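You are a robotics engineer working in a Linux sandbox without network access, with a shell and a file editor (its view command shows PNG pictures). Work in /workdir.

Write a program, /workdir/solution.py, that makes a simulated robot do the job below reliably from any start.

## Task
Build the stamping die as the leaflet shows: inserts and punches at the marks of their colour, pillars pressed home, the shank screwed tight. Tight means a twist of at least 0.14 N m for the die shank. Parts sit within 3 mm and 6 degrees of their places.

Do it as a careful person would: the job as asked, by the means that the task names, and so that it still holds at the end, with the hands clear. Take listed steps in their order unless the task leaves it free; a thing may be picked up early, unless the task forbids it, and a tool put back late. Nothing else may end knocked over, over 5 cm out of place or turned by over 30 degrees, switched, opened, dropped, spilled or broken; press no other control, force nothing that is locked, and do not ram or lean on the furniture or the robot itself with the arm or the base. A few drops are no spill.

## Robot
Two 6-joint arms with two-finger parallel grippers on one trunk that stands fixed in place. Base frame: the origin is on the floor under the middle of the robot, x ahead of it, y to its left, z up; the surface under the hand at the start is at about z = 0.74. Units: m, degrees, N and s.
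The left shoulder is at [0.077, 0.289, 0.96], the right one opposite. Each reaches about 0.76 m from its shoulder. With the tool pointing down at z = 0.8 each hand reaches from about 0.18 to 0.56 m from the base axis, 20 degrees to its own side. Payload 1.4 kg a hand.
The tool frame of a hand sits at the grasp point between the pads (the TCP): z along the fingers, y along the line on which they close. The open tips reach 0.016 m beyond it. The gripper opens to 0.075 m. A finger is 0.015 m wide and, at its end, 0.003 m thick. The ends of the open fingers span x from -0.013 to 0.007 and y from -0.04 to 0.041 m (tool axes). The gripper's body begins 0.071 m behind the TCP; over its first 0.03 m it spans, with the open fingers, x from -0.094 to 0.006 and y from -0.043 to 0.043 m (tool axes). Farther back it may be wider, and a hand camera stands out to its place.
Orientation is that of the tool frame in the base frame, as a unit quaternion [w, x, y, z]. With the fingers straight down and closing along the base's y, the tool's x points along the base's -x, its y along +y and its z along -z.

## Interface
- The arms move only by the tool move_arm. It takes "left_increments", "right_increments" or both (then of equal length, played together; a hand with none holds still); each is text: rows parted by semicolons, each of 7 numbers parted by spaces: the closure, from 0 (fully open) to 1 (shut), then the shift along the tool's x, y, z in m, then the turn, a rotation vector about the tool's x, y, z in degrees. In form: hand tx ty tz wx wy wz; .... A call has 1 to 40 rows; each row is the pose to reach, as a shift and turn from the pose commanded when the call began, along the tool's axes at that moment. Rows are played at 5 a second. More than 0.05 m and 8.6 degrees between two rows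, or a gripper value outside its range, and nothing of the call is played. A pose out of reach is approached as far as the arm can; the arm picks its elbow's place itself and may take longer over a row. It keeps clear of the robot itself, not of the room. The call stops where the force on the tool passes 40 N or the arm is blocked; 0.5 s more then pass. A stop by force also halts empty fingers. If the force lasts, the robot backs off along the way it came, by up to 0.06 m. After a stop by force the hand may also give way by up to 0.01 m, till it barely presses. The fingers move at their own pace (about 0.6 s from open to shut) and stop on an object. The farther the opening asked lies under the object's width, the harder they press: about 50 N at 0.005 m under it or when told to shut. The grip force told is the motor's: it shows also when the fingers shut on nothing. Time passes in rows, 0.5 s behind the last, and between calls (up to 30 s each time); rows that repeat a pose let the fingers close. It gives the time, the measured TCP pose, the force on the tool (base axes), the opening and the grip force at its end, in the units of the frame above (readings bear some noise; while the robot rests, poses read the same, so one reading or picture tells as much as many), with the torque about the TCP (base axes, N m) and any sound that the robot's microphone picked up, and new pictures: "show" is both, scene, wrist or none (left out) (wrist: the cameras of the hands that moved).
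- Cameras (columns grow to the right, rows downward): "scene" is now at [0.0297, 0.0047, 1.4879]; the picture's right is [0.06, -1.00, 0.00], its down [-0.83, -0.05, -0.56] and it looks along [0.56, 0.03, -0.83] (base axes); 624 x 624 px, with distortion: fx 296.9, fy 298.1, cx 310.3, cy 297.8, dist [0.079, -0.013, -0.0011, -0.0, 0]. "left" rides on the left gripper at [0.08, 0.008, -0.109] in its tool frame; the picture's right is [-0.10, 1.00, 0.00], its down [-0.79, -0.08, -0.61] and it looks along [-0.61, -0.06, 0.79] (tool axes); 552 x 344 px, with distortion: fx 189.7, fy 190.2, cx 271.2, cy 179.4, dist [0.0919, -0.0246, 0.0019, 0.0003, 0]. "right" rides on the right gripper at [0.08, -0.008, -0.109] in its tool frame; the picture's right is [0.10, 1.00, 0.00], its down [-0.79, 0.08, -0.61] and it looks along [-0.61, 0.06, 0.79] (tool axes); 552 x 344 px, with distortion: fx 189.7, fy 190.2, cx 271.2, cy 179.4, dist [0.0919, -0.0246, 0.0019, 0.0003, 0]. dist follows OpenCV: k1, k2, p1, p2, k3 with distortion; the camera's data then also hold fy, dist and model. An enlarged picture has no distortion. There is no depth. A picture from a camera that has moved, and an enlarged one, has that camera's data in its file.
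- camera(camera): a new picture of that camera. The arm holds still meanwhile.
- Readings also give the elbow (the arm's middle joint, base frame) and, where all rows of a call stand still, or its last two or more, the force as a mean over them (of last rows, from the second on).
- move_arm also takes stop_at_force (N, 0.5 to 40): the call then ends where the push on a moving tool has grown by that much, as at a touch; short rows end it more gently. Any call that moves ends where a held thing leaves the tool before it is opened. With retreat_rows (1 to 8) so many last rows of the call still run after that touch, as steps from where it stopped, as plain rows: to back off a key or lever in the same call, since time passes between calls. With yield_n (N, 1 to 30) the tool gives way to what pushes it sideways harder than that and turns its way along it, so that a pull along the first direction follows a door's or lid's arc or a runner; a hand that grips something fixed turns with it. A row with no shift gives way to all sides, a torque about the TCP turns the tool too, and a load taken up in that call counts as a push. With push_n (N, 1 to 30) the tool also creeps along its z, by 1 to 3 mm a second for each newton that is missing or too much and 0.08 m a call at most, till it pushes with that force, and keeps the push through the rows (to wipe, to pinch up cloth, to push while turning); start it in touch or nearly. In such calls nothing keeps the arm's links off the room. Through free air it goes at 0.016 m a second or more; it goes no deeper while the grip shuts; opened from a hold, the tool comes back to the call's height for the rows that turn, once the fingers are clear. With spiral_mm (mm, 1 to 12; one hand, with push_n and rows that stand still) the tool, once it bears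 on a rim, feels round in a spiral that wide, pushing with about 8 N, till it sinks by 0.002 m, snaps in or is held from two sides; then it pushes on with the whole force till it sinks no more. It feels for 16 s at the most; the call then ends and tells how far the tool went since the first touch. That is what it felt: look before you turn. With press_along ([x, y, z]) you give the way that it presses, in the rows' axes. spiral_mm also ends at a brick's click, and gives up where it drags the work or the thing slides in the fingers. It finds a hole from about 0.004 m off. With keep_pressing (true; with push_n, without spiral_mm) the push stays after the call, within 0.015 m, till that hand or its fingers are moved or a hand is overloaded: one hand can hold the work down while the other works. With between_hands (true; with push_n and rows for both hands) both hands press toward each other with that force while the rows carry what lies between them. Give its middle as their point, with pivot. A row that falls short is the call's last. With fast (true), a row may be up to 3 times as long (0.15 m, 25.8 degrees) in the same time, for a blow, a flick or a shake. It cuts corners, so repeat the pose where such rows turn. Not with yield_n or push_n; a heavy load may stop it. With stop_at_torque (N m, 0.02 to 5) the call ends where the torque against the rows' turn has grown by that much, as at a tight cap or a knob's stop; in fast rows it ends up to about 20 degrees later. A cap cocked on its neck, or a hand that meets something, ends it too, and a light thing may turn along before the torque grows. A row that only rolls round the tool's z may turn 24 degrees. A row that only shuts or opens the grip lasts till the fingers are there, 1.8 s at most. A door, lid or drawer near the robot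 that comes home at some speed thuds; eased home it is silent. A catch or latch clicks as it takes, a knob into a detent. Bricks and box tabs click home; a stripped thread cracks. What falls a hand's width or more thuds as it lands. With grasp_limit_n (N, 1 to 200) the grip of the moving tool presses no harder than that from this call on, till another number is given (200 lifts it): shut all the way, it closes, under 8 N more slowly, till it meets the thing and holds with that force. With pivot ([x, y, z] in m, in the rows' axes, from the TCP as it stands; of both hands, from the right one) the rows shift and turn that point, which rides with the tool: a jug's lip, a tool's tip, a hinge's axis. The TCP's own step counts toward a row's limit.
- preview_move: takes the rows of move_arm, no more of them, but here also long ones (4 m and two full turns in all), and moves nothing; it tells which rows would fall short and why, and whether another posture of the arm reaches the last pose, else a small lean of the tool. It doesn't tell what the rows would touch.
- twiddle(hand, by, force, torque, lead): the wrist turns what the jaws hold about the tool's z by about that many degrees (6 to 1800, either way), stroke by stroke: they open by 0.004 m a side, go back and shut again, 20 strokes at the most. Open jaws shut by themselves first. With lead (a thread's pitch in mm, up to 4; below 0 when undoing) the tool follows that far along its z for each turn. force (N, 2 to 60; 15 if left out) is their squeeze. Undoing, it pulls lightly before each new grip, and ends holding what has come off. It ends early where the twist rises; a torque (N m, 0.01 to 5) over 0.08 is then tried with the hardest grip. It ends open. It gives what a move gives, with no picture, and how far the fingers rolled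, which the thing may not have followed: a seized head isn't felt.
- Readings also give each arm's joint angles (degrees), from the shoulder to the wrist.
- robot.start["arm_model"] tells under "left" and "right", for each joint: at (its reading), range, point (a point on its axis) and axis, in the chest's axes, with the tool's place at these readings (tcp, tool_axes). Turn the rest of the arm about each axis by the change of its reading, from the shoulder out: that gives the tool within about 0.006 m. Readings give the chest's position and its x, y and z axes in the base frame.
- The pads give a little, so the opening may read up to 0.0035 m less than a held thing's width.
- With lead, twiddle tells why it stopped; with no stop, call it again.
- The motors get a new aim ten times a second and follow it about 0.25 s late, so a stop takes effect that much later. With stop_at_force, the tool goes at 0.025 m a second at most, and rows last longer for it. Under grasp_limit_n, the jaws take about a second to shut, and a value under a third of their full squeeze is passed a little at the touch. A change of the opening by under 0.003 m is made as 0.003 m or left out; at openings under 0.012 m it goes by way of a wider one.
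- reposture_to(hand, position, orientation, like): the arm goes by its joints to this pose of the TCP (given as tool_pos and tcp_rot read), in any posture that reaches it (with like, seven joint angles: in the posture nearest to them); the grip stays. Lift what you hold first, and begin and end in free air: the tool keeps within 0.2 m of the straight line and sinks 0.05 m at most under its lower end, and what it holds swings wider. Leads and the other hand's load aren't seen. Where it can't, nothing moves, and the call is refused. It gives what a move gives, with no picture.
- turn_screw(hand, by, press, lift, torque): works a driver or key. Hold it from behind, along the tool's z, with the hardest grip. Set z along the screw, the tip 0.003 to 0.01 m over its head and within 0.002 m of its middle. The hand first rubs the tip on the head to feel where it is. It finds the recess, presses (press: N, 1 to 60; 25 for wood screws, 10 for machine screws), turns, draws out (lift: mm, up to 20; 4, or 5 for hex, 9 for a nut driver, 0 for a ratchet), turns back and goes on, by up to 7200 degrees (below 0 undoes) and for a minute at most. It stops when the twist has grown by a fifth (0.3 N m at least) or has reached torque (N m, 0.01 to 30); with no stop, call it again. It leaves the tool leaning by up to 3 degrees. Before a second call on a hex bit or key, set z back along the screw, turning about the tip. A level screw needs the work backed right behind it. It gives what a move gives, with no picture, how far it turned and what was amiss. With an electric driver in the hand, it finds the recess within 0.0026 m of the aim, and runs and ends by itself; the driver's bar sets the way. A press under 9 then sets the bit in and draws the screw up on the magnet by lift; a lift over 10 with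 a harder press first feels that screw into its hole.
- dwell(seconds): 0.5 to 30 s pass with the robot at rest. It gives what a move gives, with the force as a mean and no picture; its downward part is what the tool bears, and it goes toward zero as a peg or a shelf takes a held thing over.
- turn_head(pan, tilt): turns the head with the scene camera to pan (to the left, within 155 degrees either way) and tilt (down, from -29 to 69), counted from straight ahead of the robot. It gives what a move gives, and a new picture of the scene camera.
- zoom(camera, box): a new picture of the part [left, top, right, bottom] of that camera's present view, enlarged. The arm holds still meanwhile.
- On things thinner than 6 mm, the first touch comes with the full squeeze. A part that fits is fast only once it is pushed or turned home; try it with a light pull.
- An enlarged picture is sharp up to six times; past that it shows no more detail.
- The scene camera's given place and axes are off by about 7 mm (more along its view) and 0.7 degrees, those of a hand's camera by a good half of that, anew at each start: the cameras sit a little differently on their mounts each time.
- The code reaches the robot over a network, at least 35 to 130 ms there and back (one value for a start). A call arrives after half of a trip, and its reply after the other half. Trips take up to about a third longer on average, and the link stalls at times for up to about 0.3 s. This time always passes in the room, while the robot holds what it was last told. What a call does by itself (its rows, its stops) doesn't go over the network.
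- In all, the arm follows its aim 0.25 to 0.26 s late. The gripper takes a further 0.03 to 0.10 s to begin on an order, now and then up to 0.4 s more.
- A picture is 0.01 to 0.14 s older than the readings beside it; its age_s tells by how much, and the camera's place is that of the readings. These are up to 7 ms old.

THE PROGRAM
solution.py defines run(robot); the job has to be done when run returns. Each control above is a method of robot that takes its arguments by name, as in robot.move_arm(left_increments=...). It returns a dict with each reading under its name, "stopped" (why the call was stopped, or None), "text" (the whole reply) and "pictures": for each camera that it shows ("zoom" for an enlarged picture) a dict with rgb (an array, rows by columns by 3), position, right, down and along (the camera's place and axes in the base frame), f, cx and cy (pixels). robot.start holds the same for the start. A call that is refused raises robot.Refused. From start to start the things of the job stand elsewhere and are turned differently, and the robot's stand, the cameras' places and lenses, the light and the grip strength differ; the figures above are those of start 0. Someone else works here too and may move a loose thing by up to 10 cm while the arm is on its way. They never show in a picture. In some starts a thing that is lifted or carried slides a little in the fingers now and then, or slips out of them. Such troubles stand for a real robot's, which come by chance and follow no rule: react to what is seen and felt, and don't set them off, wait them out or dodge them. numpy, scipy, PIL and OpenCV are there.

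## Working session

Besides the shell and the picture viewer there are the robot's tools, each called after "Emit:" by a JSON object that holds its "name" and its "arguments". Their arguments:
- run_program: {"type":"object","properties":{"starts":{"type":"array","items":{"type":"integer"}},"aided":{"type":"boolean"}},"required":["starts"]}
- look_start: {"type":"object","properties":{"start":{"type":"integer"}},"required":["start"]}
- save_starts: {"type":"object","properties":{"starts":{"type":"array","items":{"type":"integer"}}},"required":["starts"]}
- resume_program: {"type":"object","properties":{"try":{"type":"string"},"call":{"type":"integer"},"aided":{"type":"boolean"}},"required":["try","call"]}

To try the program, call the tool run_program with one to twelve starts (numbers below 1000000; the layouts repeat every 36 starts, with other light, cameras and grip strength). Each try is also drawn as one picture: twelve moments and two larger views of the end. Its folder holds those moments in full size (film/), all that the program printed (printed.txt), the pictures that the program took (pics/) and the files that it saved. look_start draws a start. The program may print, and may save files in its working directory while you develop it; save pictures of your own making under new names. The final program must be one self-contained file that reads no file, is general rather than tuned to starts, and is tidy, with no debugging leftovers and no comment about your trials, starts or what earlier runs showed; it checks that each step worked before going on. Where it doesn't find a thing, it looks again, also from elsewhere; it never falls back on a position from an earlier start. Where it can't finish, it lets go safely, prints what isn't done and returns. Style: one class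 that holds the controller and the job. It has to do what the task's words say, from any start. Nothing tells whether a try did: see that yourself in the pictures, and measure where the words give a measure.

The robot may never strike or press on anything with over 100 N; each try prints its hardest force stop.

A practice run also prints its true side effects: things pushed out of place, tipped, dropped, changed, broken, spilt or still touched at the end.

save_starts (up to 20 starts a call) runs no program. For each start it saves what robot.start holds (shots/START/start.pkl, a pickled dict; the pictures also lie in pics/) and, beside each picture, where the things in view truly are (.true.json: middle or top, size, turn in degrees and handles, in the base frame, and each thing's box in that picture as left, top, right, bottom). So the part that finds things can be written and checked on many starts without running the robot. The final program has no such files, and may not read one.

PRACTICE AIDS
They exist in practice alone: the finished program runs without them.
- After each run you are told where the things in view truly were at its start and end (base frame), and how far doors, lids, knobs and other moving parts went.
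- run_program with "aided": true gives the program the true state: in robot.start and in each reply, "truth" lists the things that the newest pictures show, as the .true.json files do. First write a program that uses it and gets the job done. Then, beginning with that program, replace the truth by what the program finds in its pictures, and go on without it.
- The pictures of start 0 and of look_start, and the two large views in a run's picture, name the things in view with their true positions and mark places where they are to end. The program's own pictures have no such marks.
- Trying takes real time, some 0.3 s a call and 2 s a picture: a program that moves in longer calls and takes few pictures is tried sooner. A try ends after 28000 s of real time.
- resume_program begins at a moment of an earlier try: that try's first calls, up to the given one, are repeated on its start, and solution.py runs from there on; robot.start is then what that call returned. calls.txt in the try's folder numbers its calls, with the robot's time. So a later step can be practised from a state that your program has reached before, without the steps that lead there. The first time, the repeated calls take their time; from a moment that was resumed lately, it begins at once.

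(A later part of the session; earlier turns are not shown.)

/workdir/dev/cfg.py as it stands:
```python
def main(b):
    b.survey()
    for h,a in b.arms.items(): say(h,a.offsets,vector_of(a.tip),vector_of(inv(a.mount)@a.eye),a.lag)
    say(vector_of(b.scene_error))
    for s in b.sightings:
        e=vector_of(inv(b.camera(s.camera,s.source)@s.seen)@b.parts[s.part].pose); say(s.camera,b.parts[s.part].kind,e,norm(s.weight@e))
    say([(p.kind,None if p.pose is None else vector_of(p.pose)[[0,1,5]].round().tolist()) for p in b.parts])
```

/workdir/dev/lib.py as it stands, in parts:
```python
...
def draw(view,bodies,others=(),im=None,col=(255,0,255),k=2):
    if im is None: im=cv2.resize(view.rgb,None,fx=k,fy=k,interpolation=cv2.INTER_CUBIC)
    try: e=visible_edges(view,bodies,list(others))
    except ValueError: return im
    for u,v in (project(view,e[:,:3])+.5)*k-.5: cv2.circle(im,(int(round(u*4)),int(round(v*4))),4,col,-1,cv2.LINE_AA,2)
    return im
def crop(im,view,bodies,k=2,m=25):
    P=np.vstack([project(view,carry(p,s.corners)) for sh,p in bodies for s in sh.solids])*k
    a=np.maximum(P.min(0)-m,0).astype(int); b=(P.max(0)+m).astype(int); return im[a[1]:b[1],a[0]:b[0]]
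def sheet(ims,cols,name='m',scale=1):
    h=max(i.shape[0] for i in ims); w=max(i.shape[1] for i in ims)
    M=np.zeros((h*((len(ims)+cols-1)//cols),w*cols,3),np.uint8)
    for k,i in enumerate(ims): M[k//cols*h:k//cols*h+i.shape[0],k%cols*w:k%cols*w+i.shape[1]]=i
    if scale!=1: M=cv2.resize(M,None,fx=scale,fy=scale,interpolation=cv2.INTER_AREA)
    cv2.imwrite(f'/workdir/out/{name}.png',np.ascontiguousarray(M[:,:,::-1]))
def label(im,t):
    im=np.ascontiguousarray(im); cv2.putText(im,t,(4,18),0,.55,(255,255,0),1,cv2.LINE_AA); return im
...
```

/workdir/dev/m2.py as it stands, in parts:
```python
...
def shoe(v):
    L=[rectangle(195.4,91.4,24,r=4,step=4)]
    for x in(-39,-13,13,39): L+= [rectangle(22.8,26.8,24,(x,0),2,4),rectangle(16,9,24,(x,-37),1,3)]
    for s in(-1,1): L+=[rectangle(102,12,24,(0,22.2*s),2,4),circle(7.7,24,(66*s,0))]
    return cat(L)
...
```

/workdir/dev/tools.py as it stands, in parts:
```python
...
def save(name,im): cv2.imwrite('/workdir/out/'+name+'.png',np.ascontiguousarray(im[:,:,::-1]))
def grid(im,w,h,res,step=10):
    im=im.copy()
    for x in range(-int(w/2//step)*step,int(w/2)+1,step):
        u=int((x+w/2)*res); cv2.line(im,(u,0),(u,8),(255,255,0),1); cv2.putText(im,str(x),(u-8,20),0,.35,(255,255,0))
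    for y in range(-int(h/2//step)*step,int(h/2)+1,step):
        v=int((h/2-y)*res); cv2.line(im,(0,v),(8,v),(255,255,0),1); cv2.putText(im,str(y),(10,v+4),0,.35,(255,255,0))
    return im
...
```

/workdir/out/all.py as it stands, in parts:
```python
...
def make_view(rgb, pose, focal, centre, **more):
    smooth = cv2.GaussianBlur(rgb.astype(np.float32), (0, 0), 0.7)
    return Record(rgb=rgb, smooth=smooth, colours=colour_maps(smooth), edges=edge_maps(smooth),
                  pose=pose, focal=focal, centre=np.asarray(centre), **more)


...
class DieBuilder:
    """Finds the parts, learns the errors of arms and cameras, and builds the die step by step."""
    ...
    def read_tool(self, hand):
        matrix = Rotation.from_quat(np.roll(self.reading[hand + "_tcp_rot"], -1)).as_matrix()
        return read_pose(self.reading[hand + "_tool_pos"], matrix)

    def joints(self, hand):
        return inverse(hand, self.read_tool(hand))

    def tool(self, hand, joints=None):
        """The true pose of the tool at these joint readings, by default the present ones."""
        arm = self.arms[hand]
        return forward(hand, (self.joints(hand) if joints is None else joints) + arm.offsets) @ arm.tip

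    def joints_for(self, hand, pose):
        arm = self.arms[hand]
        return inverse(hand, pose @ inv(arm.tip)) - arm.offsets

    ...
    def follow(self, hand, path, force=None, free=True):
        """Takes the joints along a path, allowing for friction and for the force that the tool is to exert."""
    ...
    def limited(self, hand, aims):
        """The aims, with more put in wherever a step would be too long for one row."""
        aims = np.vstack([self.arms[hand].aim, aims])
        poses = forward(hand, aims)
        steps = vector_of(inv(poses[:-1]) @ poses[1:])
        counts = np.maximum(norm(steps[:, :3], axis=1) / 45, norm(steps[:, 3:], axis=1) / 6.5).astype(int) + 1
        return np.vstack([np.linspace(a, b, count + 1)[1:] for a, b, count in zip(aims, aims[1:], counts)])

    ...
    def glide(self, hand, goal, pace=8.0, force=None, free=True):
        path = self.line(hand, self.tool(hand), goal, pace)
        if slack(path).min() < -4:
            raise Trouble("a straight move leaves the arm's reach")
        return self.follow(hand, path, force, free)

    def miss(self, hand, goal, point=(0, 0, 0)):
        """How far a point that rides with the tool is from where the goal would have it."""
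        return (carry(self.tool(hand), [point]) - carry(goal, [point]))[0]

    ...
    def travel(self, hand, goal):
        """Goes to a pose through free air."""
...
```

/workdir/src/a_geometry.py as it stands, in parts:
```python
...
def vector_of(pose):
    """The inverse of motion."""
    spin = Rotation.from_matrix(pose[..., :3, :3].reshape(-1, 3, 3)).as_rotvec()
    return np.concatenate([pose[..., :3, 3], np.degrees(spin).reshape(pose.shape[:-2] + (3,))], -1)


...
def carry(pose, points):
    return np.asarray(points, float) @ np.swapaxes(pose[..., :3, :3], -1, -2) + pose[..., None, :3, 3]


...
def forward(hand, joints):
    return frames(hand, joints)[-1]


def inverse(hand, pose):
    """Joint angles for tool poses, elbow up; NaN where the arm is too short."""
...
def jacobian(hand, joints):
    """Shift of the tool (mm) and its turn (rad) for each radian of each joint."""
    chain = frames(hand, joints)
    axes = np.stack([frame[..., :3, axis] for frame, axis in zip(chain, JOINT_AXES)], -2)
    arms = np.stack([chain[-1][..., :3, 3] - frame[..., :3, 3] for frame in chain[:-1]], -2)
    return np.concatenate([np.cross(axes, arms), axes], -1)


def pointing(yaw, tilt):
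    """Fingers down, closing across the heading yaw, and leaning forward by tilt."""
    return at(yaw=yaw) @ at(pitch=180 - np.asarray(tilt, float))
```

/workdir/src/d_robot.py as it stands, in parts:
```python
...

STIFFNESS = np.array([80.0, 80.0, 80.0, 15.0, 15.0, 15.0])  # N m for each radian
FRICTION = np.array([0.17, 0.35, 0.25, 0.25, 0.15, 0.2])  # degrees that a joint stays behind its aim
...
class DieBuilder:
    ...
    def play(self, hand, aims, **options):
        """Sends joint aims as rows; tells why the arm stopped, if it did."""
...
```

```bash
cd /workdir/dev && cat > vf.py <<'E'
"""vf.py RUN [fit numbers]: list or draw logged fits"""
from harness import *
def load(run): return pickle.load(open(glob.glob(f'/workdir/runs/{run}*')[0]+'/log.pkl','rb'))
def getview(L,f):
    d=L['views'][f['view']]; return make_view(cv2.imdecode(d['jpg'],1)[:,:,::-1].copy(),f['pose'],d['focal'],d['centre'],camera=d['camera'],own=[],no=0)
def name(sh):
    for k,s in SHAPES.items():
        if len(s.solids)==len(sh.solids) and len(s.edges)==len(sh.edges) and all(a.corners.shape==b.corners.shape and np.allclose(a.corners,b.corners) for a,b in zip(s.solids,sh.solids)) and len(s.spots)==len(sh.spots) and all(np.array_equal(a,b) for a,b in zip(s.spots,sh.spots)): return k
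    return '?'
if __name__=='__main__':
    L=load(sys.argv[1]); a=sys.argv[2:]
    if a and a[0]=='l':
        for i,f in list(enumerate(L['fits']))[int(a[1]):int(a[2])]:
            v=L['views'][f['view']]; print(i,'call',v['call'],v['camera'],f['by'],name(f['bodies'][0][0]),len(f['bodies']),round(f['support'],2),vector_of(inv(f['pivot'])@f['move']@f['pivot']))
    else:
        ims=[]; k=2 if len(a)<=4 else 1
        for t in a:
            f=L['fits'][int(t.rstrip('r'))]; v=getview(L,f); B=[(s,f['move']@p) for s,p in f['bodies']]
            im=cv2.resize(v.rgb,None,fx=k,fy=k,interpolation=cv2.INTER_CUBIC) if t.endswith('r') else draw(v,B,f['others'],k=k)
            if v.camera=='scene': im=crop(im,v,B,k,60)
            ims.append(label(im,f"{t} {f['support']:.2f}"))
        sheet(ims,2 if k==2 else 3,scale=.75 if k==2 else 1)
E
python3 vf.py 009 l 70 110
```

```text
70 call 11 left detect shoe 1 0.53 [ 0.21 -1.06 -0.85  1.38 -1.38  0.24]
71 call 11 left detect shoe 1 0.71 [ 1.29  1.   -0.84 -1.49  1.04 -0.05]
72 call 11 left detect shoe 1 0.52 [ 0.75 -1.38 -1.77  0.85 -0.4  -0.56]
73 call 11 left detect shoe 1 0.7 [-0.63  1.9  -1.15 -0.95  0.61 -0.53]
74 call 13 left detect shoe 1 0.63 [-1.64 -0.73 -1.58 -0.19  0.07 -0.51]
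75 call 13 left detect shoe 1 0.78 [ 0.75 -0.61 -1.08 -0.3   0.15 -0.45]
76 call 13 left detect shoe 1 0.79 [ 0.34 -0.61 -0.76 -0.15 -0.51 -1.12]
77 call 13 left detect shoe 1 0.62 [ 1.51 -2.21 -1.56 -0.06  0.06 -0.57]
78 call 16 left detect shoe 1 0.68 [ 0.6  -1.84 -0.56 -0.9   0.57  0.23]
79 call 16 left detect shoe 1 0.68 [ 0.82 -0.85 -0.55 -0.89  0.56  0.75]
80 call 16 left detect shoe 1 0.68 [ 0.77 -1.81 -0.57 -0.84  0.58  0.32]
81 call 16 left detect shoe 1 0.83 [-1.97  0.32 -0.49  0.79 -0.63 -0.33]
82 call 18 left detect holder 1 0.63 [-5.52 -3.02 -2.57  0.51 -0.25 -0.2 ]
83 call 18 left detect holder 1 0.63 [-5.03 -2.67 -2.57  0.51 -0.26 -0.62]
84 call 18 left detect holder 1 0.63 [-5.41 -2.09 -2.59  0.51 -0.26 -0.97]
85 call 20 left detect holder 1 0.64 [ 0.17 -1.21 -1.74  0.25 -0.21  0.17]
86 call 20 left detect holder 1 0.64 [-0.84 -0.08 -1.18  0.53 -0.17 -0.3 ]
87 call 26 right learn_eye ? 1 0.9 [ 1.19 -2.66 -5.56  0.01 -0.03 -0.1 ]
88 call 27 right detect shoe 1 0.86 [ 3.72  0.77  3.1  -0.66  0.28 -1.37]
89 call 27 right detect shoe 1 0.72 [-4.91 -1.64  2.88  0.53 -0.36 -0.44]
90 call 27 right detect shoe 1 0.86 [ 4.5   2.    3.07 -0.63  0.31 -0.97]
91 call 27 right detect shoe 1 0.86 [ 5.41  2.67  3.08 -0.64  0.31 -2.06]
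92 call 29 right detect shoe 1 0.8 [-0.47 -0.06  1.43 -0.06  0.14 -1.06]
93 call 29 right detect shoe 1 0.65 [-3.6  -0.82 -0.25 -0.91 -0.1   1.17]
94 call 29 right detect shoe 1 0.64 [-4.1   0.43  1.13 -0.1  -0.22  0.71]
95 call 32 right detect shoe 1 0.57 [-2.6   0.6  -0.26 -0.24  0.12  0.73]
96 call 32 right detect shoe 1 0.57 [ 0.9   0.48 -0.23 -0.21  0.15 -1.21]
97 call 32 right detect shoe 1 0.75 [ 2.45 -0.61 -0.24  0.2  -0.22 -0.65]
98 call 32 right detect shoe 1 0.75 [ 3.94  0.33 -0.27  0.2  -0.17  2.71]
99 call 35 right detect rack 1 0.66 [ 1.45  4.97  5.65 -0.19 -0.79 -2.15]
100 call 35 right detect rack 1 0.69 [-3.88 14.28 -2.21 -1.64 -0.03 -0.41]
101 call 35 right detect rack 1 0.66 [ 1.85  6.94  5.67 -0.32 -0.92 -0.24]
102 call 35 right detect rack 1 0.66 [ 2.14  6.27  5.59 -0.18 -0.82 -1.64]
103 call 37 right detect rack 1 0.56 [-2.4  -2.76 -1.3  -0.   -0.08  0.78]
104 call 37 right detect rack 1 0.57 [-0.37 -0.56 -0.05  0.04 -0.7  -0.54]
105 call 37 right detect rack 1 0.55 [-0.05  2.29 -0.52  0.08 -0.49 -1.37]
106 call 37 right detect rack 1 0.54 [-0.69  2.16 -0.32  0.16 -0.31 -2.81]
```

```bash
cd /workdir/dev && python3 vf.py 009 71 76 81 84 85 88 97 100 104
```

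```text
(no output)
```

View /workdir/out/m.png

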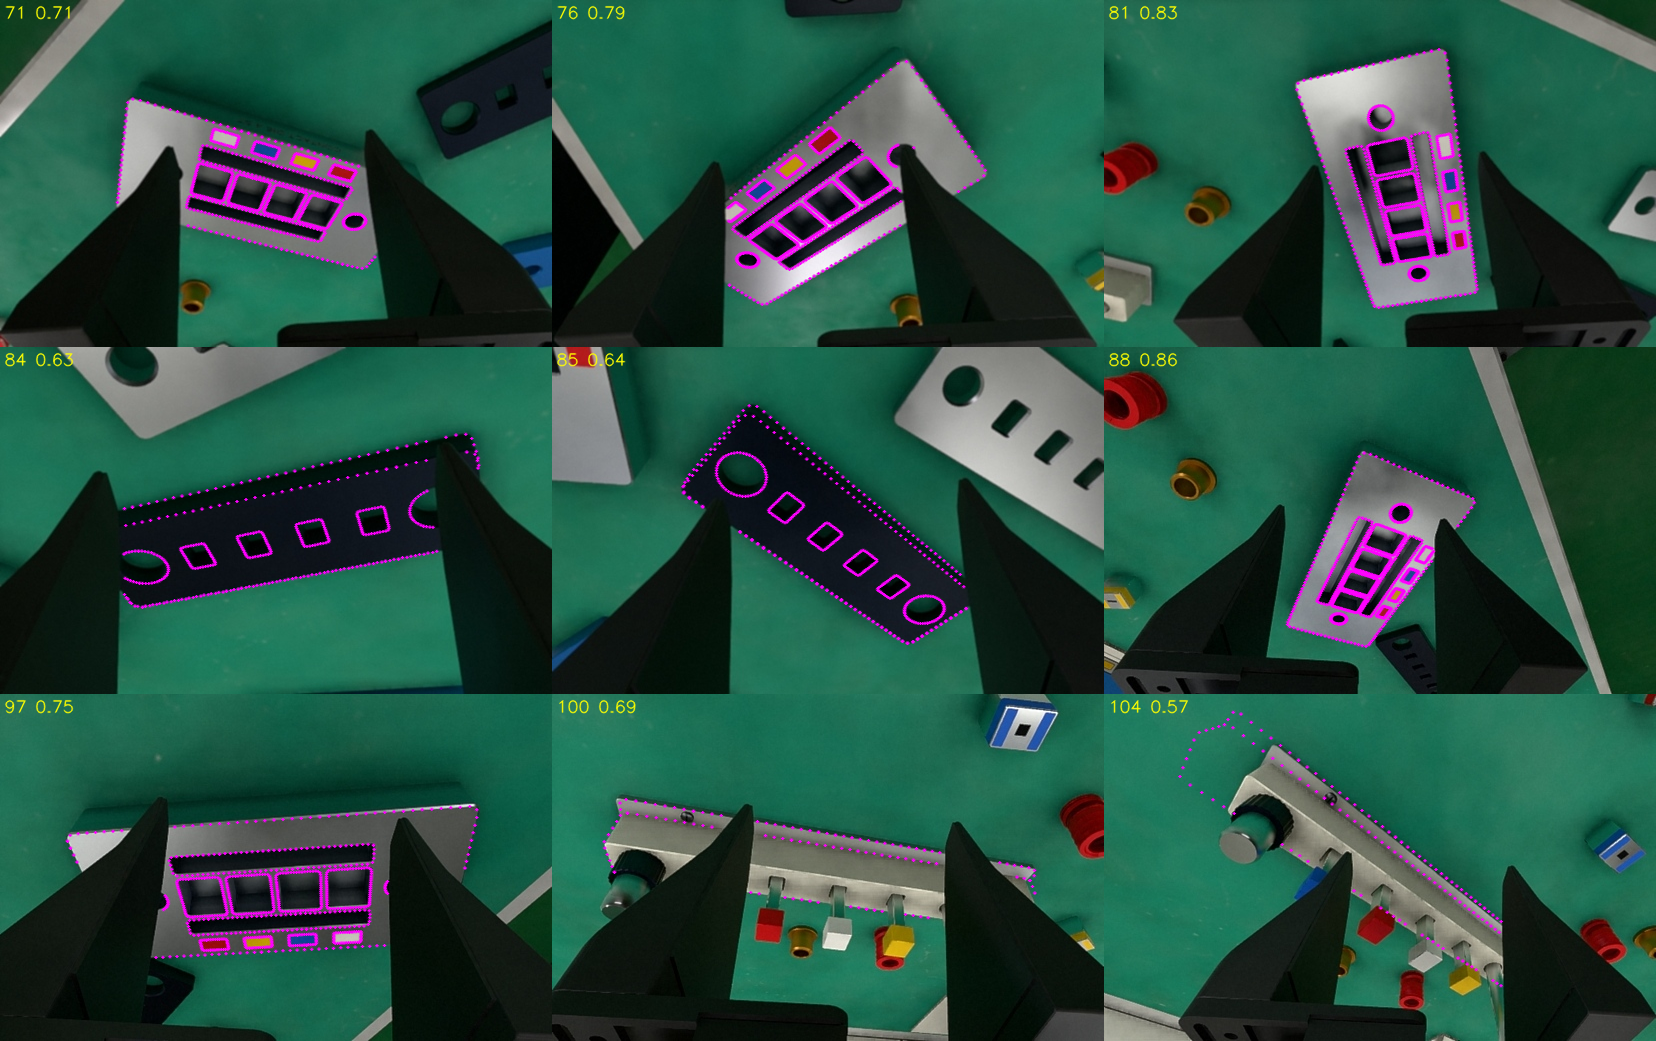

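```bash
cd /workdir && cat > dev/cfg.py <<'E'
STATE='009_start0/state_37.pkl'
def main(b):
    h='right'; arm=b.arms[h]; S=b.shoe.pose
    def G(x,y,z,yaw=0,tilt=0): return at(*carry(S,[[x,y,z]])[0])@pointing(32+yaw,tilt)
    rng=np.random.default_rng(1)
    arm.opening=0
    b.travel(h,G(80,0,90)); 
    for k in range(10):
        x,y=rng.uniform(-30,30,2); g=G(60+x,y,60,rng.uniform(-10,10),rng.uniform(0,8))
        b.glide(h,at(z=22)@g,12); m0=b.miss(h,at(z=22)@g)
        b.glide(h,at(z=6)@g,5); m1=b.miss(h,at(z=6)@g)
        b.glide(h,at(z=3)@g,5); m2=b.miss(h,at(z=3)@g)
        b.glide(h,g,5); m3=b.miss(h,g)
        say(m0,m1,m2,m3,vector_of(inv(g)@b.tool(h))[3:])
    say(arm.lag)
    for yaw,tilt in((0,0),(60,15)):
        g=G(84,0,24+16,yaw,tilt)
        b.glide(h,at(z=20)@g,12); b.glide(h,at(z=-2)@g,5,free=False); say('touch')
        for F in ([0,0,-5],[0,0,-10],[0,0,-18],[3,0,-18],[-3,0,-18],[0,3,-18],[0,-3,-18],[0,0,-25],[0,0,-10],[0,0,0]):
            b.follow(h,np.tile(b.joints_for(h,g),(5,1)),force=F,free=False)
            r=b.robot.dwell(seconds=0.5); b.reading=r
            say(F,b.miss(h,g),vector_of(inv(g)@b.tool(h))[3:],r[h+'_contact_force'],r[h+'_torque'],arm.aim-b.joints(h))
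        b.glide(h,at(z=20)@g,12)
E
```

```text
(no output)
```

Emit:
{"name": "resume_program", "arguments": {"try": "009_start0", "call": 37}}

```text
start 0: the program ran to its end; ended at 227 s after 88 calls; force stops 0; side effects: none; picture: runs/010_start0/film.png
truly, at the start (base frame, m): die shoe middle [0.366, 0.093, 0.752], turned -148.0 degrees; strip guide middle [0.702, 0.436, 0.754], turned 39.0 degrees; die spring middle [0.634, -0.172, 0.756], turned -119.0 degrees; bronze bush middle [0.427, -0.047, 0.751], turned 161.0 degrees; strip guide middle [0.591, 0.126, 0.754], turned 46.0 degrees; die spring middle [0.408, -0.101, 0.756], turned 20.0 degrees; bronze bush middle [0.653, -0.251, 0.751], turned -141.0 degrees; pilot insert middle [0.343, -0.253, 0.752], turned 129.0 degrees; pilot punch middle [0.54, -0.282, 0.778], turned -90.0 degrees; slot insert middle [0.582, -0.015, 0.752], turned 54.0 degrees; slot punch middle [0.54, -0.199, 0.779], turned -90.0 degrees; form insert middle [0.407, -0.179, 0.752], turned 7.0 degrees; form punch middle [0.54, -0.324, 0.778], turned -90.0 degrees; parting insert middle [0.352, -0.135, 0.752], turned -119.0 degrees; parting punch middle [0.54, -0.24, 0.778], turned -90.0 degrees; stripper plate middle [0.302, 0.34, 0.745], turned -85.0 degrees
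truly, at the end (base frame, m): die shoe middle [0.366, 0.093, 0.752], turned -148.0 degrees; strip guide middle [0.702, 0.436, 0.754], turned 39.0 degrees; die spring middle [0.634, -0.172, 0.756], turned -119.0 degrees; bronze bush middle [0.427, -0.047, 0.751], turned 161.0 degrees; strip guide middle [0.591, 0.126, 0.754], turned 46.0 degrees; die spring middle [0.459, -0.095, 0.756], turned 22.0 degrees; bronze bush middle [0.653, -0.251, 0.751], turned -141.0 degrees; pilot insert middle [0.343, -0.253, 0.752], turned 129.0 degrees; pilot punch middle [0.54, -0.282, 0.778], turned -90.0 degrees; slot insert middle [0.582, -0.015, 0.752], turned 54.0 degrees; slot punch middle [0.54, -0.199, 0.779], turned -90.0 degrees; form insert middle [0.407, -0.179, 0.752], turned 7.0 degrees; form punch middle [0.54, -0.324, 0.778], turned -90.0 degrees; parting insert middle [0.352, -0.135, 0.752], turned -119.0 degrees; parting punch middle [0.54, -0.24, 0.778], turned -90.0 degrees; stripper plate middle [0.302, 0.34, 0.745], turned -85.0 degrees
7, 0.02] [ 0.02  5.2   2.61 -2.87  0.8   0.26]
[88 t173 f0] [3, 0, -18] [ 2.63 -1.92 -0.8 ] [ 0.34 -0.07  0.29] [-1.2, 0.6, 15.4] [0.0, -0.05, 0.05] [-0.62  4.25  2.28 -4.34  2.19 -0.23]
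[90 t175 f0] [-3, 0, -18] [-1.63 -0.19 -0.6 ] [-0.06  0.07 -0.32] [3.1, -0.2, 16.1] [-0.05, 0.02, 0.02] [ 0.73  4.94  3.01 -0.9  -0.49  0.5 ]
[92 t178 f0] [0, 3, -18] [-0.33  0.43 -0.51] [ 0.   -0.16 -0.07] [1.3, -1.6, 16.6] [-0.07, 0.07, 0.02] [ 0.24  5.02  1.88 -4.69  0.13  0.43]
[94 t181 f0] [0, -3, -18] [ 1.33 -2.52 -1.18] [0.25 0.27 0.15] [0.1, 1.0, 16.5] [0.03, -0.09, 0.02] [-0.39  5.42  3.23 -0.65  1.96 -0.26]
[96 t183 f0] [0, 0, -25] [-0.64 -0.57 -1.48] [ 0.06  0.1  -0.07] [1.7, -0.1, 21.6] [-0.03, -0.01, 0.06] [ 0.09  6.54  3.4  -3.77  1.39  0.06]
[98 t186 f0] [0, 0, -10] [ 0.47 -0.42  0.49] [-0.06  0.07  0.04] [-0.4, -0.5, 8.5] [0.07, -0.03, -0.02] [-0.06  2.3   1.62 -1.66  0.57  0.12]
[100 t189 f0] [0, 0, 0] [ 0.27 -0.44  2.15] [ 0.   -0.15  0.04] [0.9, 0.0, -0.1] [0.03, 0.0, -0.03] [ 0.16 -0.19  0.28 -0.25  0.14  0.07]
[104 t199 f0] touch
[106 t202 f0] [0, 0, -5] [-0.95 -1.15  1.19] [-0.09  0.03  0.04] [-0.9, -1.0, 6.3] [-0.02, -0.02, 0.02] [-0.2   1.88  0.83 -0.29 -0.07 -0.01]
[108 t204 f0] [0, 0, -10] [-1.05 -1.25  0.81] [-0.18  0.12 -0.02] [0.0, -0.2, 11.7] [-0.04, 0.0, 0.01] [-0.2   3.23  1.77 -0.07  0.25 -0.29]
[110 t207 f0] [0, 0, -18] [-1.84 -1.74 -0.54] [-0.31  0.45  0.16] [-0.2, -0.4, 18.7] [-0.06, -0.01, 0.01] [-0.27  5.29  3.26  0.27  0.14 -0.1 ]
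[112 t210 f0] [3, 0, -18] [ 0.02 -2.14 -0.17] [0.11 0.36 0.26] [-2.6, 0.7, 16.4] [-0.07, 0.04, 0.03] [-0.93  4.52  2.66 -0.95  1.47 -0.99]
[114 t212 f0] [-3, 0, -18] [-4.58 -0.49 -0.44] [-0.63  0.36 -0.37] [0.9, -1.0, 18.2] [-0.07, -0.06, 0.03] [ 0.35  5.57  3.61  1.78 -1.55  0.25]
[116 t215 f0] [0, 3, -18] [-3.   -0.17 -0.16] [-0.44  0.21 -0.15] [-1.2, -2.5, 18.4] [-0.05, 0.0, -0.02] [ 0.03  5.02  2.6  -1.96 -0.72 -0.04]
[118 t218 f0] [0, -3, -18] [-1.58 -3.04 -0.73] [-0.5   0.45  0.02] [-1.1, 1.4, 19.5] [-0.05, 0.01, 0.03] [-0.63  5.69  3.76  2.58  1.39 -0.1 ]
[120 t220 f0] [0, 0, -25] [-3.83 -1.87 -1.8 ] [-0.63  0.45  0.2 ] [-1.3, -0.5, 26.1] [-0.07, 0.02, -0.01] [-0.19  7.27  4.23  0.87  0.36 -0.21]
[122 t223 f0] [0, 0, -10] [-0.95 -1.14  0.81] [-0.25  0.03  0.07] [-0.8, 0.1, 9.1] [-0.06, 0.03, 0.01] [-0.17  2.53  1.79 -0.05  0.37 -0.33]
[124 t225 f0] [0, 0, 0] [-0.73 -0.14  2.17] [-0.02 -0.04 -0.04] [-0.5, -0.5, 3.3] [-0.01, 0.03, -0.03] [-0.08  0.43  0.22 -0.77  0.23 -0.36]
[125 t227 f0] real 46 cpu 1
```

```bash
cd /workdir && head -18 runs/010_start0/printed.txt; cat > dev/s2.py <<'E'
from vf import *
L=load('010'); b=DieBuilder.__new__(DieBuilder); vars(b).update(pickle.load(open('/workdir/runs/009_start0/state_37.pkl','rb')))
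D=[];T=[];T2=[]
for r in L['log']:
    if r['call']=='dwell':
        b.reading=r; q=b.joints('right'); J=jacobian('right',q)
        tau=-(J[:,:3]@r['right_contact_force']/1000+J[:,3:]@r['right_torque']); T.append(tau); D.append(np.radians(r['aims']['right']-q))
D,T=np.array(D),np.array(T)
for j in range(6):
    k=np.polyfit(D[:,j],T[:,j],1); print(j,k,np.std(T[:,j]-np.polyval(k,D[:,j])),T[:,j].std())
print(L['log'][-2]['text'])
E
cd dev; python3 s2.py
```

```text
[42 t112 f0] [-0.19 -0.57 -1.26] [-0.46  1.06 -0.86] [-0.33 -0.09 -0.92] [-0.74 -2.18 -1.47] [ 0.05  0.1  -0.23]
[46 t118 f0] [1.96 0.41 1.84] [0.48 1.14 0.39] [ 1.18 -0.26 -0.28] [-1.34 -0.92 -0.93] [ 0.16  0.29 -0.07]
[50 t122 f0] [-0.17 -1.26 -1.22] [ 0.48 -0.    2.48] [-0.4  -0.32 -1.94] [0.01 0.48 0.76] [-0.01 -0.07 -0.1 ]
[54 t128 f0] [-0.25  1.56  0.82] [ 0.31 -0.48  0.29] [-0.56  1.39 -0.16] [ 0.08 -0.42 -1.1 ] [0.04 0.21 0.03]
[58 t133 f0] [ 1.12 -1.93  0.56] [-0.01 -0.15 -0.21] [-0.58  0.24 -1.39] [0.02 0.06 0.63] [-0.05  0.06  0.07]
[62 t138 f0] [0.3  0.46 1.38] [-0.87  0.18  0.32] [ 0.57  0.13 -0.73] [-0.33  0.67 -0.  ] [-0.06 -0.17 -0.09]
[66 t143 f0] [0.54 0.79 1.03] [-0.53  0.35  0.57] [-1.09 -0.33  0.02] [-0.7  -0.91 -0.4 ] [ 0.08  0.43 -0.07]
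[70 t148 f0] [-1.72 -0.26 -0.2 ] [1.03 0.38 0.73] [ 0.93 -0.11 -0.44] [-0.22  0.21 -1.9 ] [ 0.06 -0.01  0.15]
[74 t153 f0] [ 1.02 -0.27 -0.69] [-0.02  0.52  1.71] [-0.36  0.06 -0.02] [-0.4  -0.08 -0.07] [-0.12  0.01 -0.03]
[78 t159 f0] [ 1.03 -0.89  0.48] [0.   0.68 1.33] [ 0.15 -0.26  0.17] [-1.49 -0.26 -3.11] [ 0.07  0.02 -0.3 ]
[78 t159 f0] [[-0.24 -0.55  0.05 -0.15 -0.19 -0.19]
 [-0.03  0.1   0.2  -0.    0.17  0.1 ]]
[80 t162 f0] touch
[82 t165 f0] [0, 0, -5] [ 0.16 -0.26  1.07] [ 0.   -0.16 -0.32] [0.1, 0.2, 5.3] [0.03, -0.01, -0.03] [ 0.11  1.77  0.67 -0.7   0.13  0.1 ]
[84 t167 f0] [0, 0, -10] [ 0.47 -0.54  0.29] [ 0.08 -0.01 -0.18] [1.0, -0.3, 10.3] [-0.02, -0.07, 0.01] [ 0.15  3.    1.56 -1.59  0.41  0.27]
[86 t170 f0] [0, 0, -18] [-0.33 -0.36 -0.8 ] [ 0.2   0.01 -0.32] [1.0, 0.5, 17.3] [0.03, -0.07, 0.02] [ 0.02  5.2   2.61 -2.87  0.8   0.26]
[88 t173 f0] [3, 0, -18] [ 2.63 -1.92 -0.8 ] [ 0.34 -0.07  0.29] [-1.2, 0.6, 15.4] [0.0, -0.05, 0.05] [-0.62  4.25  2.28 -4.34  2.19 -0.23]
[90 t175 f0] [-3, 0, -18] [-1.63 -0.19 -0.6 ] [-0.06  0.07 -0.32] [3.1, -0.2, 16.1] [-0.05, 0.02, 0.02] [ 0.73  4.94  3.01 -0.9  -0.49  0.5 ]
0 [77.48  0.17] 0.16121525412014745 0.5158078262579969
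1 [75.97  0.24] 0.2708105449171756 2.6204998074360693
2 [69.52  0.11] 0.30530649013690636 1.4236240813617653
3 [ 9.28 -0.03] 0.11987480767334602 0.318703438530253
4 [10.72 -0.03] 0.08054513826105152 0.1823824353298269
5 [7.21 0.01] 0.039076551233746946 0.05672675017270186
time_s: 225.4
left_tool_pos: [0.1266, 0.5914, 1.0045]
left_tcp_rot: [-0.012, -0.427, 0.904, 0.006]
left_contact_force: [0.1, -0.8, -0.4]
left_mean force: [-0.01, -0.4, -0.17]
left_torque: [0.04, 0.02, -0.01]
left_opening: 0.0749
left_gripper_force: 0.1
left_joint angles: [-73.0, 15.4, 0.0, 81.6, 83.4, 91.5, -22.5]
left_elbow: [0.086, 0.3861, 1.2151]
right_tool_pos: [0.2957, 0.0569, 0.7849]
right_tcp_rot: [-0.094, 0.731, -0.67, -0.094]
right_contact_force: [-0.5, -0.5, 3.3]
right_mean force: [-0.29, -0.54, 2.35]
right_torque: [-0.01, 0.03, -0.03]
right_opening: 0.0
right_gripper_force: 38.7
right_joint angles: [56.7, 41.1, 0.0, 93.7, 32.7, 81.2, -37.3]
right_elbow: [0.1662, -0.138, 1.159]
chest position: [0.0, -0.0001, 0.96]
chest axes: [[1.0, 0.0, 0.0], [0.0, 1.0, 0.0], [0.0, 0.0, 1.0]]
head pan, tilt: [0.1, 55.0]
```

```bash
cd /workdir && sed -i 's/15.0, 15.0, 15.0/10.0, 10.0, 10.0/' src/d_robot.py && cat > dev/cfg.py <<'E'
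STATE='009_start0/state_37.pkl'
def main(b):
    h='right'; arm=b.arms[h]; S=b.shoe.pose
    b.travel(h,at(*carry(S,[[80,0,90]])[0])@pointing(32,0)); a0=arm.aim.copy(); out=[]
    seq=[.1*k for k in range(0,16)]+[1.5-.1*k for k in range(1,26)]+[-1+.3*k for k in range(1,12)]+[2.3]*3+[2.3-.3*k for k in range(1,12)]
    for s in seq:
        b.play(h,[a0+s*np.array([1,1,-1,1,1,1])]); out.append(np.r_[s,(b.joints(h)-a0)*[1,1,-1,1,1,1]])
    np.save('stair.npy',out)
E
```

```text
(no output)
```

Emit:
{"name": "resume_program", "arguments": {"try": "009_start0", "call": 37}}

```text
start 0: the program ran to its end; ended at 157 s after 67 calls; force stops 0; side effects: none; picture: runs/011_start0/film.png
truly, at the start (base frame, m): die shoe middle [0.366, 0.093, 0.752], turned -148.0 degrees; strip guide middle [0.702, 0.436, 0.754], turned 39.0 degrees; die spring middle [0.634, -0.172, 0.756], turned -119.0 degrees; bronze bush middle [0.427, -0.047, 0.751], turned 161.0 degrees; strip guide middle [0.591, 0.126, 0.754], turned 46.0 degrees; die spring middle [0.408, -0.101, 0.756], turned 20.0 degrees; bronze bush middle [0.653, -0.251, 0.751], turned -141.0 degrees; pilot insert middle [0.343, -0.253, 0.752], turned 129.0 degrees; pilot punch middle [0.54, -0.282, 0.778], turned -90.0 degrees; slot insert middle [0.582, -0.015, 0.752], turned 54.0 degrees; slot punch middle [0.54, -0.199, 0.779], turned -90.0 degrees; form insert middle [0.407, -0.179, 0.752], turned 7.0 degrees; form punch middle [0.54, -0.324, 0.778], turned -90.0 degrees; parting insert middle [0.352, -0.135, 0.752], turned -119.0 degrees; parting punch middle [0.54, -0.24, 0.778], turned -90.0 degrees; stripper plate middle [0.302, 0.34, 0.745], turned -85.0 degrees
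truly, at the end (base frame, m): die shoe middle [0.366, 0.093, 0.752], turned -148.0 degrees; strip guide middle [0.702, 0.436, 0.754], turned 39.0 degrees; die spring middle [0.634, -0.172, 0.756], turned -119.0 degrees; bronze bush middle [0.427, -0.047, 0.751], turned 161.0 degrees; die spring middle [0.459, -0.095, 0.756], turned 22.0 degrees; bronze bush middle [0.653, -0.251, 0.751], turned -141.0 degrees; pilot insert middle [0.343, -0.253, 0.752], turned 129.0 degrees; pilot punch middle [0.54, -0.282, 0.778], turned -90.0 degrees; slot insert middle [0.582, -0.015, 0.752], turned 54.0 degrees; slot punch middle [0.54, -0.199, 0.779], turned -90.0 degrees; form insert middle [0.407, -0.179, 0.752], turned 7.0 degrees; form punch middle [0.54, -0.324, 0.778], turned -90.0 degrees; parting insert middle [0.352, -0.135, 0.752], turned -119.0 degrees; parting punch middle [0.54, -0.24, 0.778], turned -90.0 degrees; stripper plate middle [0.302, 0.34, 0.745], turned -85.0 degrees; punch plate middle [0.407, 0.287, 0.745], turned -97.0 degrees
[104 t157 f0] real 18 cpu 1
```

```bash
cd /workdir && python3 -c "
import numpy as np,matplotlib; matplotlib.use('Agg'); import matplotlib.pyplot as P
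d=np.load('runs/011_start0/stair.npy'); f,a=P.subplots(2,3,figsize=(15,9))
for j,x in enumerate(a.flat): x.plot(d[:,0],d[:,1+j],'.-'); x.plot([-1,2.3],[-1,2.3],'k:'); x.grid()
P.tight_layout(); P.savefig('out/m.png',dpi=80)" || python3 -c "
import numpy as np; np.set_printoptions(precision=2,suppress=True); print(np.load('/workdir/runs/011_start0/stair.npy'))"
```

```text
[[ 0.    0.03 -0.4  -0.36 -0.29  0.02 -0.27]
 [ 0.1   0.03 -0.4  -0.36 -0.29  0.02 -0.27]
 [ 0.2   0.05 -0.1   0.    0.03 -0.02  0.22]
 [ 0.3   0.06 -0.08  0.05  0.06 -0.02  0.23]
 [ 0.4   0.17 -0.07  0.   -0.07 -0.11  0.34]
 [ 0.5   0.31  0.54  0.86  0.96  0.16  0.48]
 [ 0.6   0.43  0.41  0.64  0.78  0.23  0.6 ]
 [ 0.7   0.59  0.49  0.78  0.83  0.23  0.76]
 [ 0.8   0.8   0.53  0.83  0.71  0.62  0.83]
 [ 0.9   0.78  0.52  0.83  0.72  0.62  0.81]
 [ 1.    0.89  0.43  0.52  0.5   0.62  0.92]
 [ 1.1   0.99  0.78  1.06  1.24  0.77  1.01]
 [ 1.2   1.06  0.89  1.15  1.3   0.86  1.09]
 [ 1.3   1.06  0.89  1.15  1.3   0.86  1.09]
 [ 1.4   1.29  1.04  1.24  1.3   0.95  1.32]
 [ 1.5   1.45  1.2   1.38  1.57  1.3   1.48]
 [ 1.4   1.4   1.23  1.46  1.62  1.31  1.43]
 [ 1.3   1.31  1.07  1.22  1.38  1.29  1.48]
 [ 1.2   1.31  1.27  1.53  1.65  1.3   1.49]
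 [ 1.1   1.3   1.09  1.24  1.37  1.29  1.47]
 [ 1.    1.19  1.06  0.95  0.89  1.18  1.36]
 [ 0.9   1.09  1.08  0.99  0.9   1.18  1.26]
 [ 0.8   1.09  1.14  1.1   1.11  1.2   1.26]
 [ 0.7   0.96  1.09  0.99  1.05  1.2   1.25]
 [ 0.6   0.82  0.6   0.11  0.13  0.89  0.99]
 [ 0.5   0.83  0.6   0.17  0.19  0.89  1.  ]
 [ 0.4   0.7   0.55  0.03  0.09  0.89  0.87]
 [ 0.3   0.57  0.58  0.2   0.24  0.89  0.74]
 [ 0.2   0.43  0.41  0.16  0.    0.6   0.6 ]
 [ 0.1   0.42  0.57  0.41  0.25  0.62  0.59]
 [ 0.    0.27  0.51  0.27  0.17  0.62  0.44]
 [-0.1  -0.04  0.24 -0.11 -0.17 -0.07  0.13]
 [-0.2  -0.03  0.26 -0.07 -0.15 -0.07  0.14]
 [-0.3  -0.17  0.3   0.04 -0.07 -0.07  0.  ]
 [-0.4  -0.17  0.29  0.05 -0.05 -0.07  0.  ]
 [-0.5  -0.36 -0.   -0.11 -0.29 -0.37 -0.08]
 [-0.6  -0.38  0.01 -0.16 -0.35 -0.37 -0.1 ]
 [-0.7  -0.39 -0.02 -0.19 -0.35 -0.37 -0.1 ]
 [-0.8  -0.51 -0.03 -0.24 -0.38 -0.37 -0.23]
 [-0.9  -0.8  -0.3  -0.52 -0.76 -0.67 -0.52]
 [-1.   -0.87 -0.28 -0.42 -0.67 -0.67 -0.58]
 [-0.7  -0.75 -0.43 -0.64 -0.59 -0.65 -0.72]
 [-0.4  -0.56 -0.46 -0.55 -0.47 -0.65 -0.64]
 [-0.1  -0.41 -0.3  -0.23 -0.08 -0.53 -0.39]
 [ 0.2   0.02 -0.21 -0.09 -0.11 -0.04  0.05]
 [ 0.5   0.31  0.25  0.26  0.47  0.3   0.23]
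 [ 0.8   0.53  0.12  0.01  0.18  0.28  0.44]
 [ 1.1   1.03  0.64  0.53  0.67  0.91  0.84]
 [ 1.4   1.18  0.78  0.68  0.68  0.91  1.09]
 [ 1.7   1.47  1.24  1.39  1.47  1.21  1.39]
 [ 2.    1.72  1.77  1.93  2.02  1.52  1.65]
 [ 2.3   2.08  1.83  2.    2.    1.83  2.02]
 [ 2.3   2.13  1.83  2.    2.    1.83  2.06]
 [ 2.3   2.13  1.83  2.    2.    1.83  2.06]
 [ 2.3   2.13  1.83  2.    2.    1.83  2.06]
 [ 2.    2.08  1.78  1.88  1.93  1.83  2.01]
 [ 1.7   1.83  1.72  1.83  1.86  1.74  1.87]
 [ 1.4   1.63  1.75  1.85  1.68  1.73  1.66]
 [ 1.1   1.32  1.36  1.15  1.16  1.47  1.39]
 [ 0.8   1.07  1.04  0.7   0.73  1.27  1.24]
 [ 0.5   0.8   0.75  0.39  0.48  1.    0.97]
 [ 0.2   0.33  0.68  0.24  0.34  0.35  0.14]
 [-0.1   0.    0.56  0.14  0.09 -0.02 -0.19]
 [-0.4  -0.21  0.3   0.33  0.18 -0.32 -0.4 ]
 [-0.7  -0.62 -0.2  -0.45 -0.55 -0.55 -0.7 ]
 [-1.   -0.92 -0.49 -0.81 -0.89 -0.93 -0.89]]Traceback (most recent call last):
  File "<string>", line 2, in <module>
    import numpy as np,matplotlib; matplotlib.use('Agg'); import matplotlib.pyplot as P
    ^^^^^^^^^^^^^^^^^^^^^^^^^^^^^
ModuleNotFoundError: No module named 'matplotlib'
```

```bash
cd /workdir/dev && cat > s3.py <<'E'
from vf import *
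L=load('011'); b=DieBuilder.__new__(DieBuilder); vars(b).update(pickle.load(open('/workdir/runs/009_start0/state_37.pkl','rb')))
a0=L['log'][1]['aims']['right']
for r in L['log'][1:44]:
    b.reading=r; q=b.joints('right'); j=np.array(r['right_joint angles'])[[0,1,3,4,5,6]]; 
    A=np.array([-1,1,1,1,1,1]) ; 
    aim=r['aims']['right']
    print(j,q,vector_of(inv(forward('right',a0))@forward('right',q)))
E
python3 s3.py
```

```text
[54.1 49.8 67.1 62.7 89.3 19.1] [54.14 49.72 67.26 62.54 -0.64 19.12] [-0.12  0.03 -1.31 -0.08 -0.31 -0.3 ]
[54.1 49.8 67.1 62.7 89.3 19.1] [54.14 49.72 67.26 62.54 -0.64 19.12] [-0.12  0.03 -1.31 -0.08 -0.31 -0.3 ]
[54.2 50.1 66.8 62.9 89.3 19.6] [54.16 50.02 66.9  62.85 -0.69 19.61] [ 0.07  0.64 -0.7  -0.04 -0.06  0.17]
[54.2 50.  66.8 62.9 89.3 19.6] [54.16 50.04 66.85 62.88 -0.69 19.62] [ 0.01  0.72 -0.8  -0.04 -0.06  0.17]
[54.3 50.  66.9 62.8 89.3 19.7] [54.28 50.05 66.9  62.76 -0.78 19.73] [ 0.15  1.91 -0.48 -0.15 -0.09  0.17]
[54.4 50.6 66.1 63.7 89.6 19.8] [54.41 50.66 66.04 63.78 -0.51 19.86] [1.43 1.82 0.12 0.37 0.55 0.17]
[54.6 50.6 66.1 63.7 89.5 19.9] [54.54 50.53 66.26 63.6  -0.44 19.99] [1.78 2.55 0.12 0.4  0.44 0.17]
[54.7 50.6 66.1 63.7 89.5 20.1] [54.7  50.61 66.13 63.65 -0.44 20.15] [1.95 3.88 0.24 0.4  0.44 0.17]
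[54.9 50.6 66.2 63.4 90.  20.2] [54.91 50.65 66.07 63.53 -0.05 20.21] [1.49 4.53 0.55 0.72 0.18 0.03]
[54.9 50.6 66.2 63.4 89.9 20.2] [54.89 50.64 66.07 63.54 -0.05 20.19] [1.47 4.4  0.45 0.72 0.18 0.03]
[55.  50.6 66.3 63.4 89.9 20.3] [54.99 50.55 66.38 63.32 -0.05 20.3 ] [2.23 5.04 1.06 0.72 0.18 0.03]
[55.1 50.9 65.8 64.  90.1 20.4] [55.09 50.9  65.84 64.06  0.1  20.4 ] [3.37 4.98 1.16 1.06 0.65 0.03]
[55.2 51.  65.8 64.  90.2 20.4] [55.17 51.01 65.75 64.12  0.19 20.47] [3.5  5.31 1.56 1.17 0.68 0.03]
[55.2 51.  65.8 64.  90.2 20.4] [55.17 51.01 65.75 64.12  0.19 20.47] [3.5  5.31 1.56 1.17 0.68 0.03]
[55.4 51.2 65.6 64.2 90.3 20.7] [55.4  51.16 65.66 64.12  0.28 20.71] [4.   6.86 2.38 1.28 0.72 0.03]
[55.6 51.3 65.6 64.3 90.6 20.8] [55.55 51.32 65.53 64.39  0.64 20.86] [4.78 6.78 2.88 1.72 0.85 0.03]
[55.5 51.3 65.6 64.3 90.6 20.8] [55.5  51.35 65.44 64.44  0.64 20.82] [4.5  6.48 2.78 1.72 0.85 0.03]
[55.4 51.3 65.6 64.3 90.6 20.8] [55.41 51.19 65.68 64.2   0.62 20.86] [4.13 5.97 2.67 1.64 0.71 0.17]
[55.4 51.3 65.6 64.3 90.6 20.8] [55.42 51.38 65.38 64.47  0.64 20.87] [4.13 5.97 2.77 1.71 0.85 0.18]
[55.4 51.3 65.6 64.3 90.6 20.8] [55.4  51.21 65.67 64.19  0.62 20.85] [4.04 5.91 2.77 1.64 0.71 0.17]
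[55.3 51.2 65.9 63.8 90.5 20.8] [55.29 51.18 65.95 63.71  0.51 20.75] [3.27 5.61 3.86 1.45 0.53 0.17]
[55.2 51.2 65.9 63.8 90.5 20.7] [55.2  51.19 65.92 63.72  0.51 20.65] [2.92 4.88 3.85 1.45 0.53 0.17]
[55.2 51.2 65.9 63.9 90.5 20.7] [55.2  51.26 65.8  63.93  0.53 20.65] [3.32 4.67 3.75 1.53 0.67 0.17]
[55.1 51.3 65.8 63.9 90.5 20.5] [55.07 51.21 65.92 63.87  0.53 20.63] [3.14 3.69 3.84 1.53 0.67 0.28]
[54.9 50.8 66.7 63.1 90.2 20.4] [54.92 50.71 66.79 62.95  0.22 20.37] [2.67 3.49 4.04 1.05 0.28 0.17]
[54.9 50.8 66.7 63.  90.2 20.5] [54.93 50.72 66.73 63.01  0.22 20.38] [2.61 3.57 3.84 1.05 0.28 0.17]
[54.8 50.8 66.7 63.1 90.2 20.3] [54.8  50.67 66.88 62.92  0.22 20.25] [2.49 2.51 4.03 1.05 0.28 0.17]
[54.7 50.7 66.7 63.1 90.2 20.1] [54.68 50.7  66.7  63.06  0.22 20.13] [1.9  1.62 3.51 1.05 0.28 0.17]
[54.5 50.5 66.7 62.9 89.9 20. ] [54.54 50.53 66.74 62.82 -0.07 19.99] [0.71 1.78 2.51 0.65 0.04 0.17]
[54.5 50.6 66.7 62.9 90.  19.9] [54.52 50.69 66.49 63.07 -0.05 19.97] [0.74 1.56 2.61 0.72 0.18 0.17]
[54.4 50.6 66.7 62.9 90.  19.8] [54.38 50.63 66.63 63.   -0.05 19.83] [0.59 0.36 2.7  0.72 0.18 0.17]
[54.1 50.4 66.9 62.7 89.2 19.5] [54.06 50.36 67.01 62.65 -0.73 19.51] [ 0.35 -0.17  2.19 -0.    0.19  0.17]
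[54.1 50.4 66.9 62.7 89.3 19.5] [54.07 50.38 66.98 62.67 -0.73 19.52] [ 0.3  -0.08  2.19 -0.    0.19  0.17]
[53.9 50.4 66.9 62.7 89.3 19.4] [53.94 50.41 66.86 62.75 -0.73 19.39] [-0.24 -1.06  1.98 -0.    0.19  0.17]
[53.9 50.4 66.9 62.7 89.3 19.4] [53.94 50.41 66.85 62.77 -0.73 19.39] [-0.24 -1.06  1.88 -0.    0.19  0.17]
[53.7 50.  67.2 62.4 88.9 19.2] [53.74 50.12 67.02 62.53 -1.03 19.3 ] [-1.23 -1.37  0.47 -0.4  -0.05  0.28]
[53.7 50.1 67.2 62.4 89.  19.2] [53.73 50.13 67.06 62.47 -1.03 19.29] [-1.26 -1.51  0.77 -0.4  -0.05  0.28]
[53.7 50.  67.2 62.4 89.  19.2] [53.72 50.1  67.09 62.47 -1.03 19.28] [-1.2  -1.59  0.67 -0.4  -0.05  0.28]
[53.6 50.1 67.2 62.4 89.  19.1] [53.59 50.09 67.14 62.44 -1.03 19.15] [-1.46 -2.62  0.76 -0.4  -0.05  0.28]
[53.3 49.7 67.6 61.9 88.6 18.9] [53.3  49.82 67.43 62.06 -1.34 18.87] [-2.6  -3.77  0.04 -0.81 -0.3   0.28]
[53.2 49.7 67.6 61.9 88.7 18.8] [53.24 49.84 67.32 62.15 -1.34 18.81] [-2.9  -4.22 -0.26 -0.81 -0.3   0.28]
[53.4 49.7 67.6 62.2 88.7 18.7] [53.35 49.69 67.54 62.23 -1.32 18.67] [-1.49 -3.97 -0.56 -0.73 -0.15  0.02]
[53.6 49.7 67.4 62.4 88.7 18.8] [53.55 49.66 67.46 62.35 -1.31 18.75] [-1.01 -2.54 -1.14 -0.73 -0.15 -0.09]
```

```bash
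cd /workdir && cat > dev/cfg.py <<'E'
STATE='009_start0/state_37.pkl'
def main(b):
    h='right'; arm=b.arms[h]; S=b.shoe.pose
    b.travel(h,at(*carry(S,[[80,0,90]])[0])@pointing(32,0)); a0=arm.aim.copy(); rng=np.random.default_rng(0)
    one=np.ones(6)
    for name,seq in (('A',[-1.5*one,-1*one,0*one]),('B',[1.5*one,one,0*one]),('C',[-1.5*one,-.5*one,0*one]),('D',[-1.5*one,-1*one,0*one,0*one,0*one,0*one]),('E',None),('F',None)):
        out=[];pos=[]
        for k in range(12):
            a=a0+rng.normal(0,.5,6)
            if name=='E': aims=[a-1.5,a-1,a]+[inverse(h,at(z=-z)@forward(h,a)) for z in(4,8,12)]
            elif name=='F': aims=[inverse(h,at(z=z)@forward(h,a)) for z in(16,12,8,4,0)]
            else: aims=[a+s for s in seq]
            b.play(h,b.limited(h,np.array(aims))); j=np.array(b.reading[h+'_joint angles'])[[0,1,3,4,5,6]]; j[4]-=90
            out.append(aims[-1]-j); pos.append((b.read_tool(h)-forward(h,aims[-1]))[:3,3])
        say(name,np.mean(out,0),np.std(out,0),np.mean(pos,0),np.std(pos,0))
E
```

```text
(no output)
```

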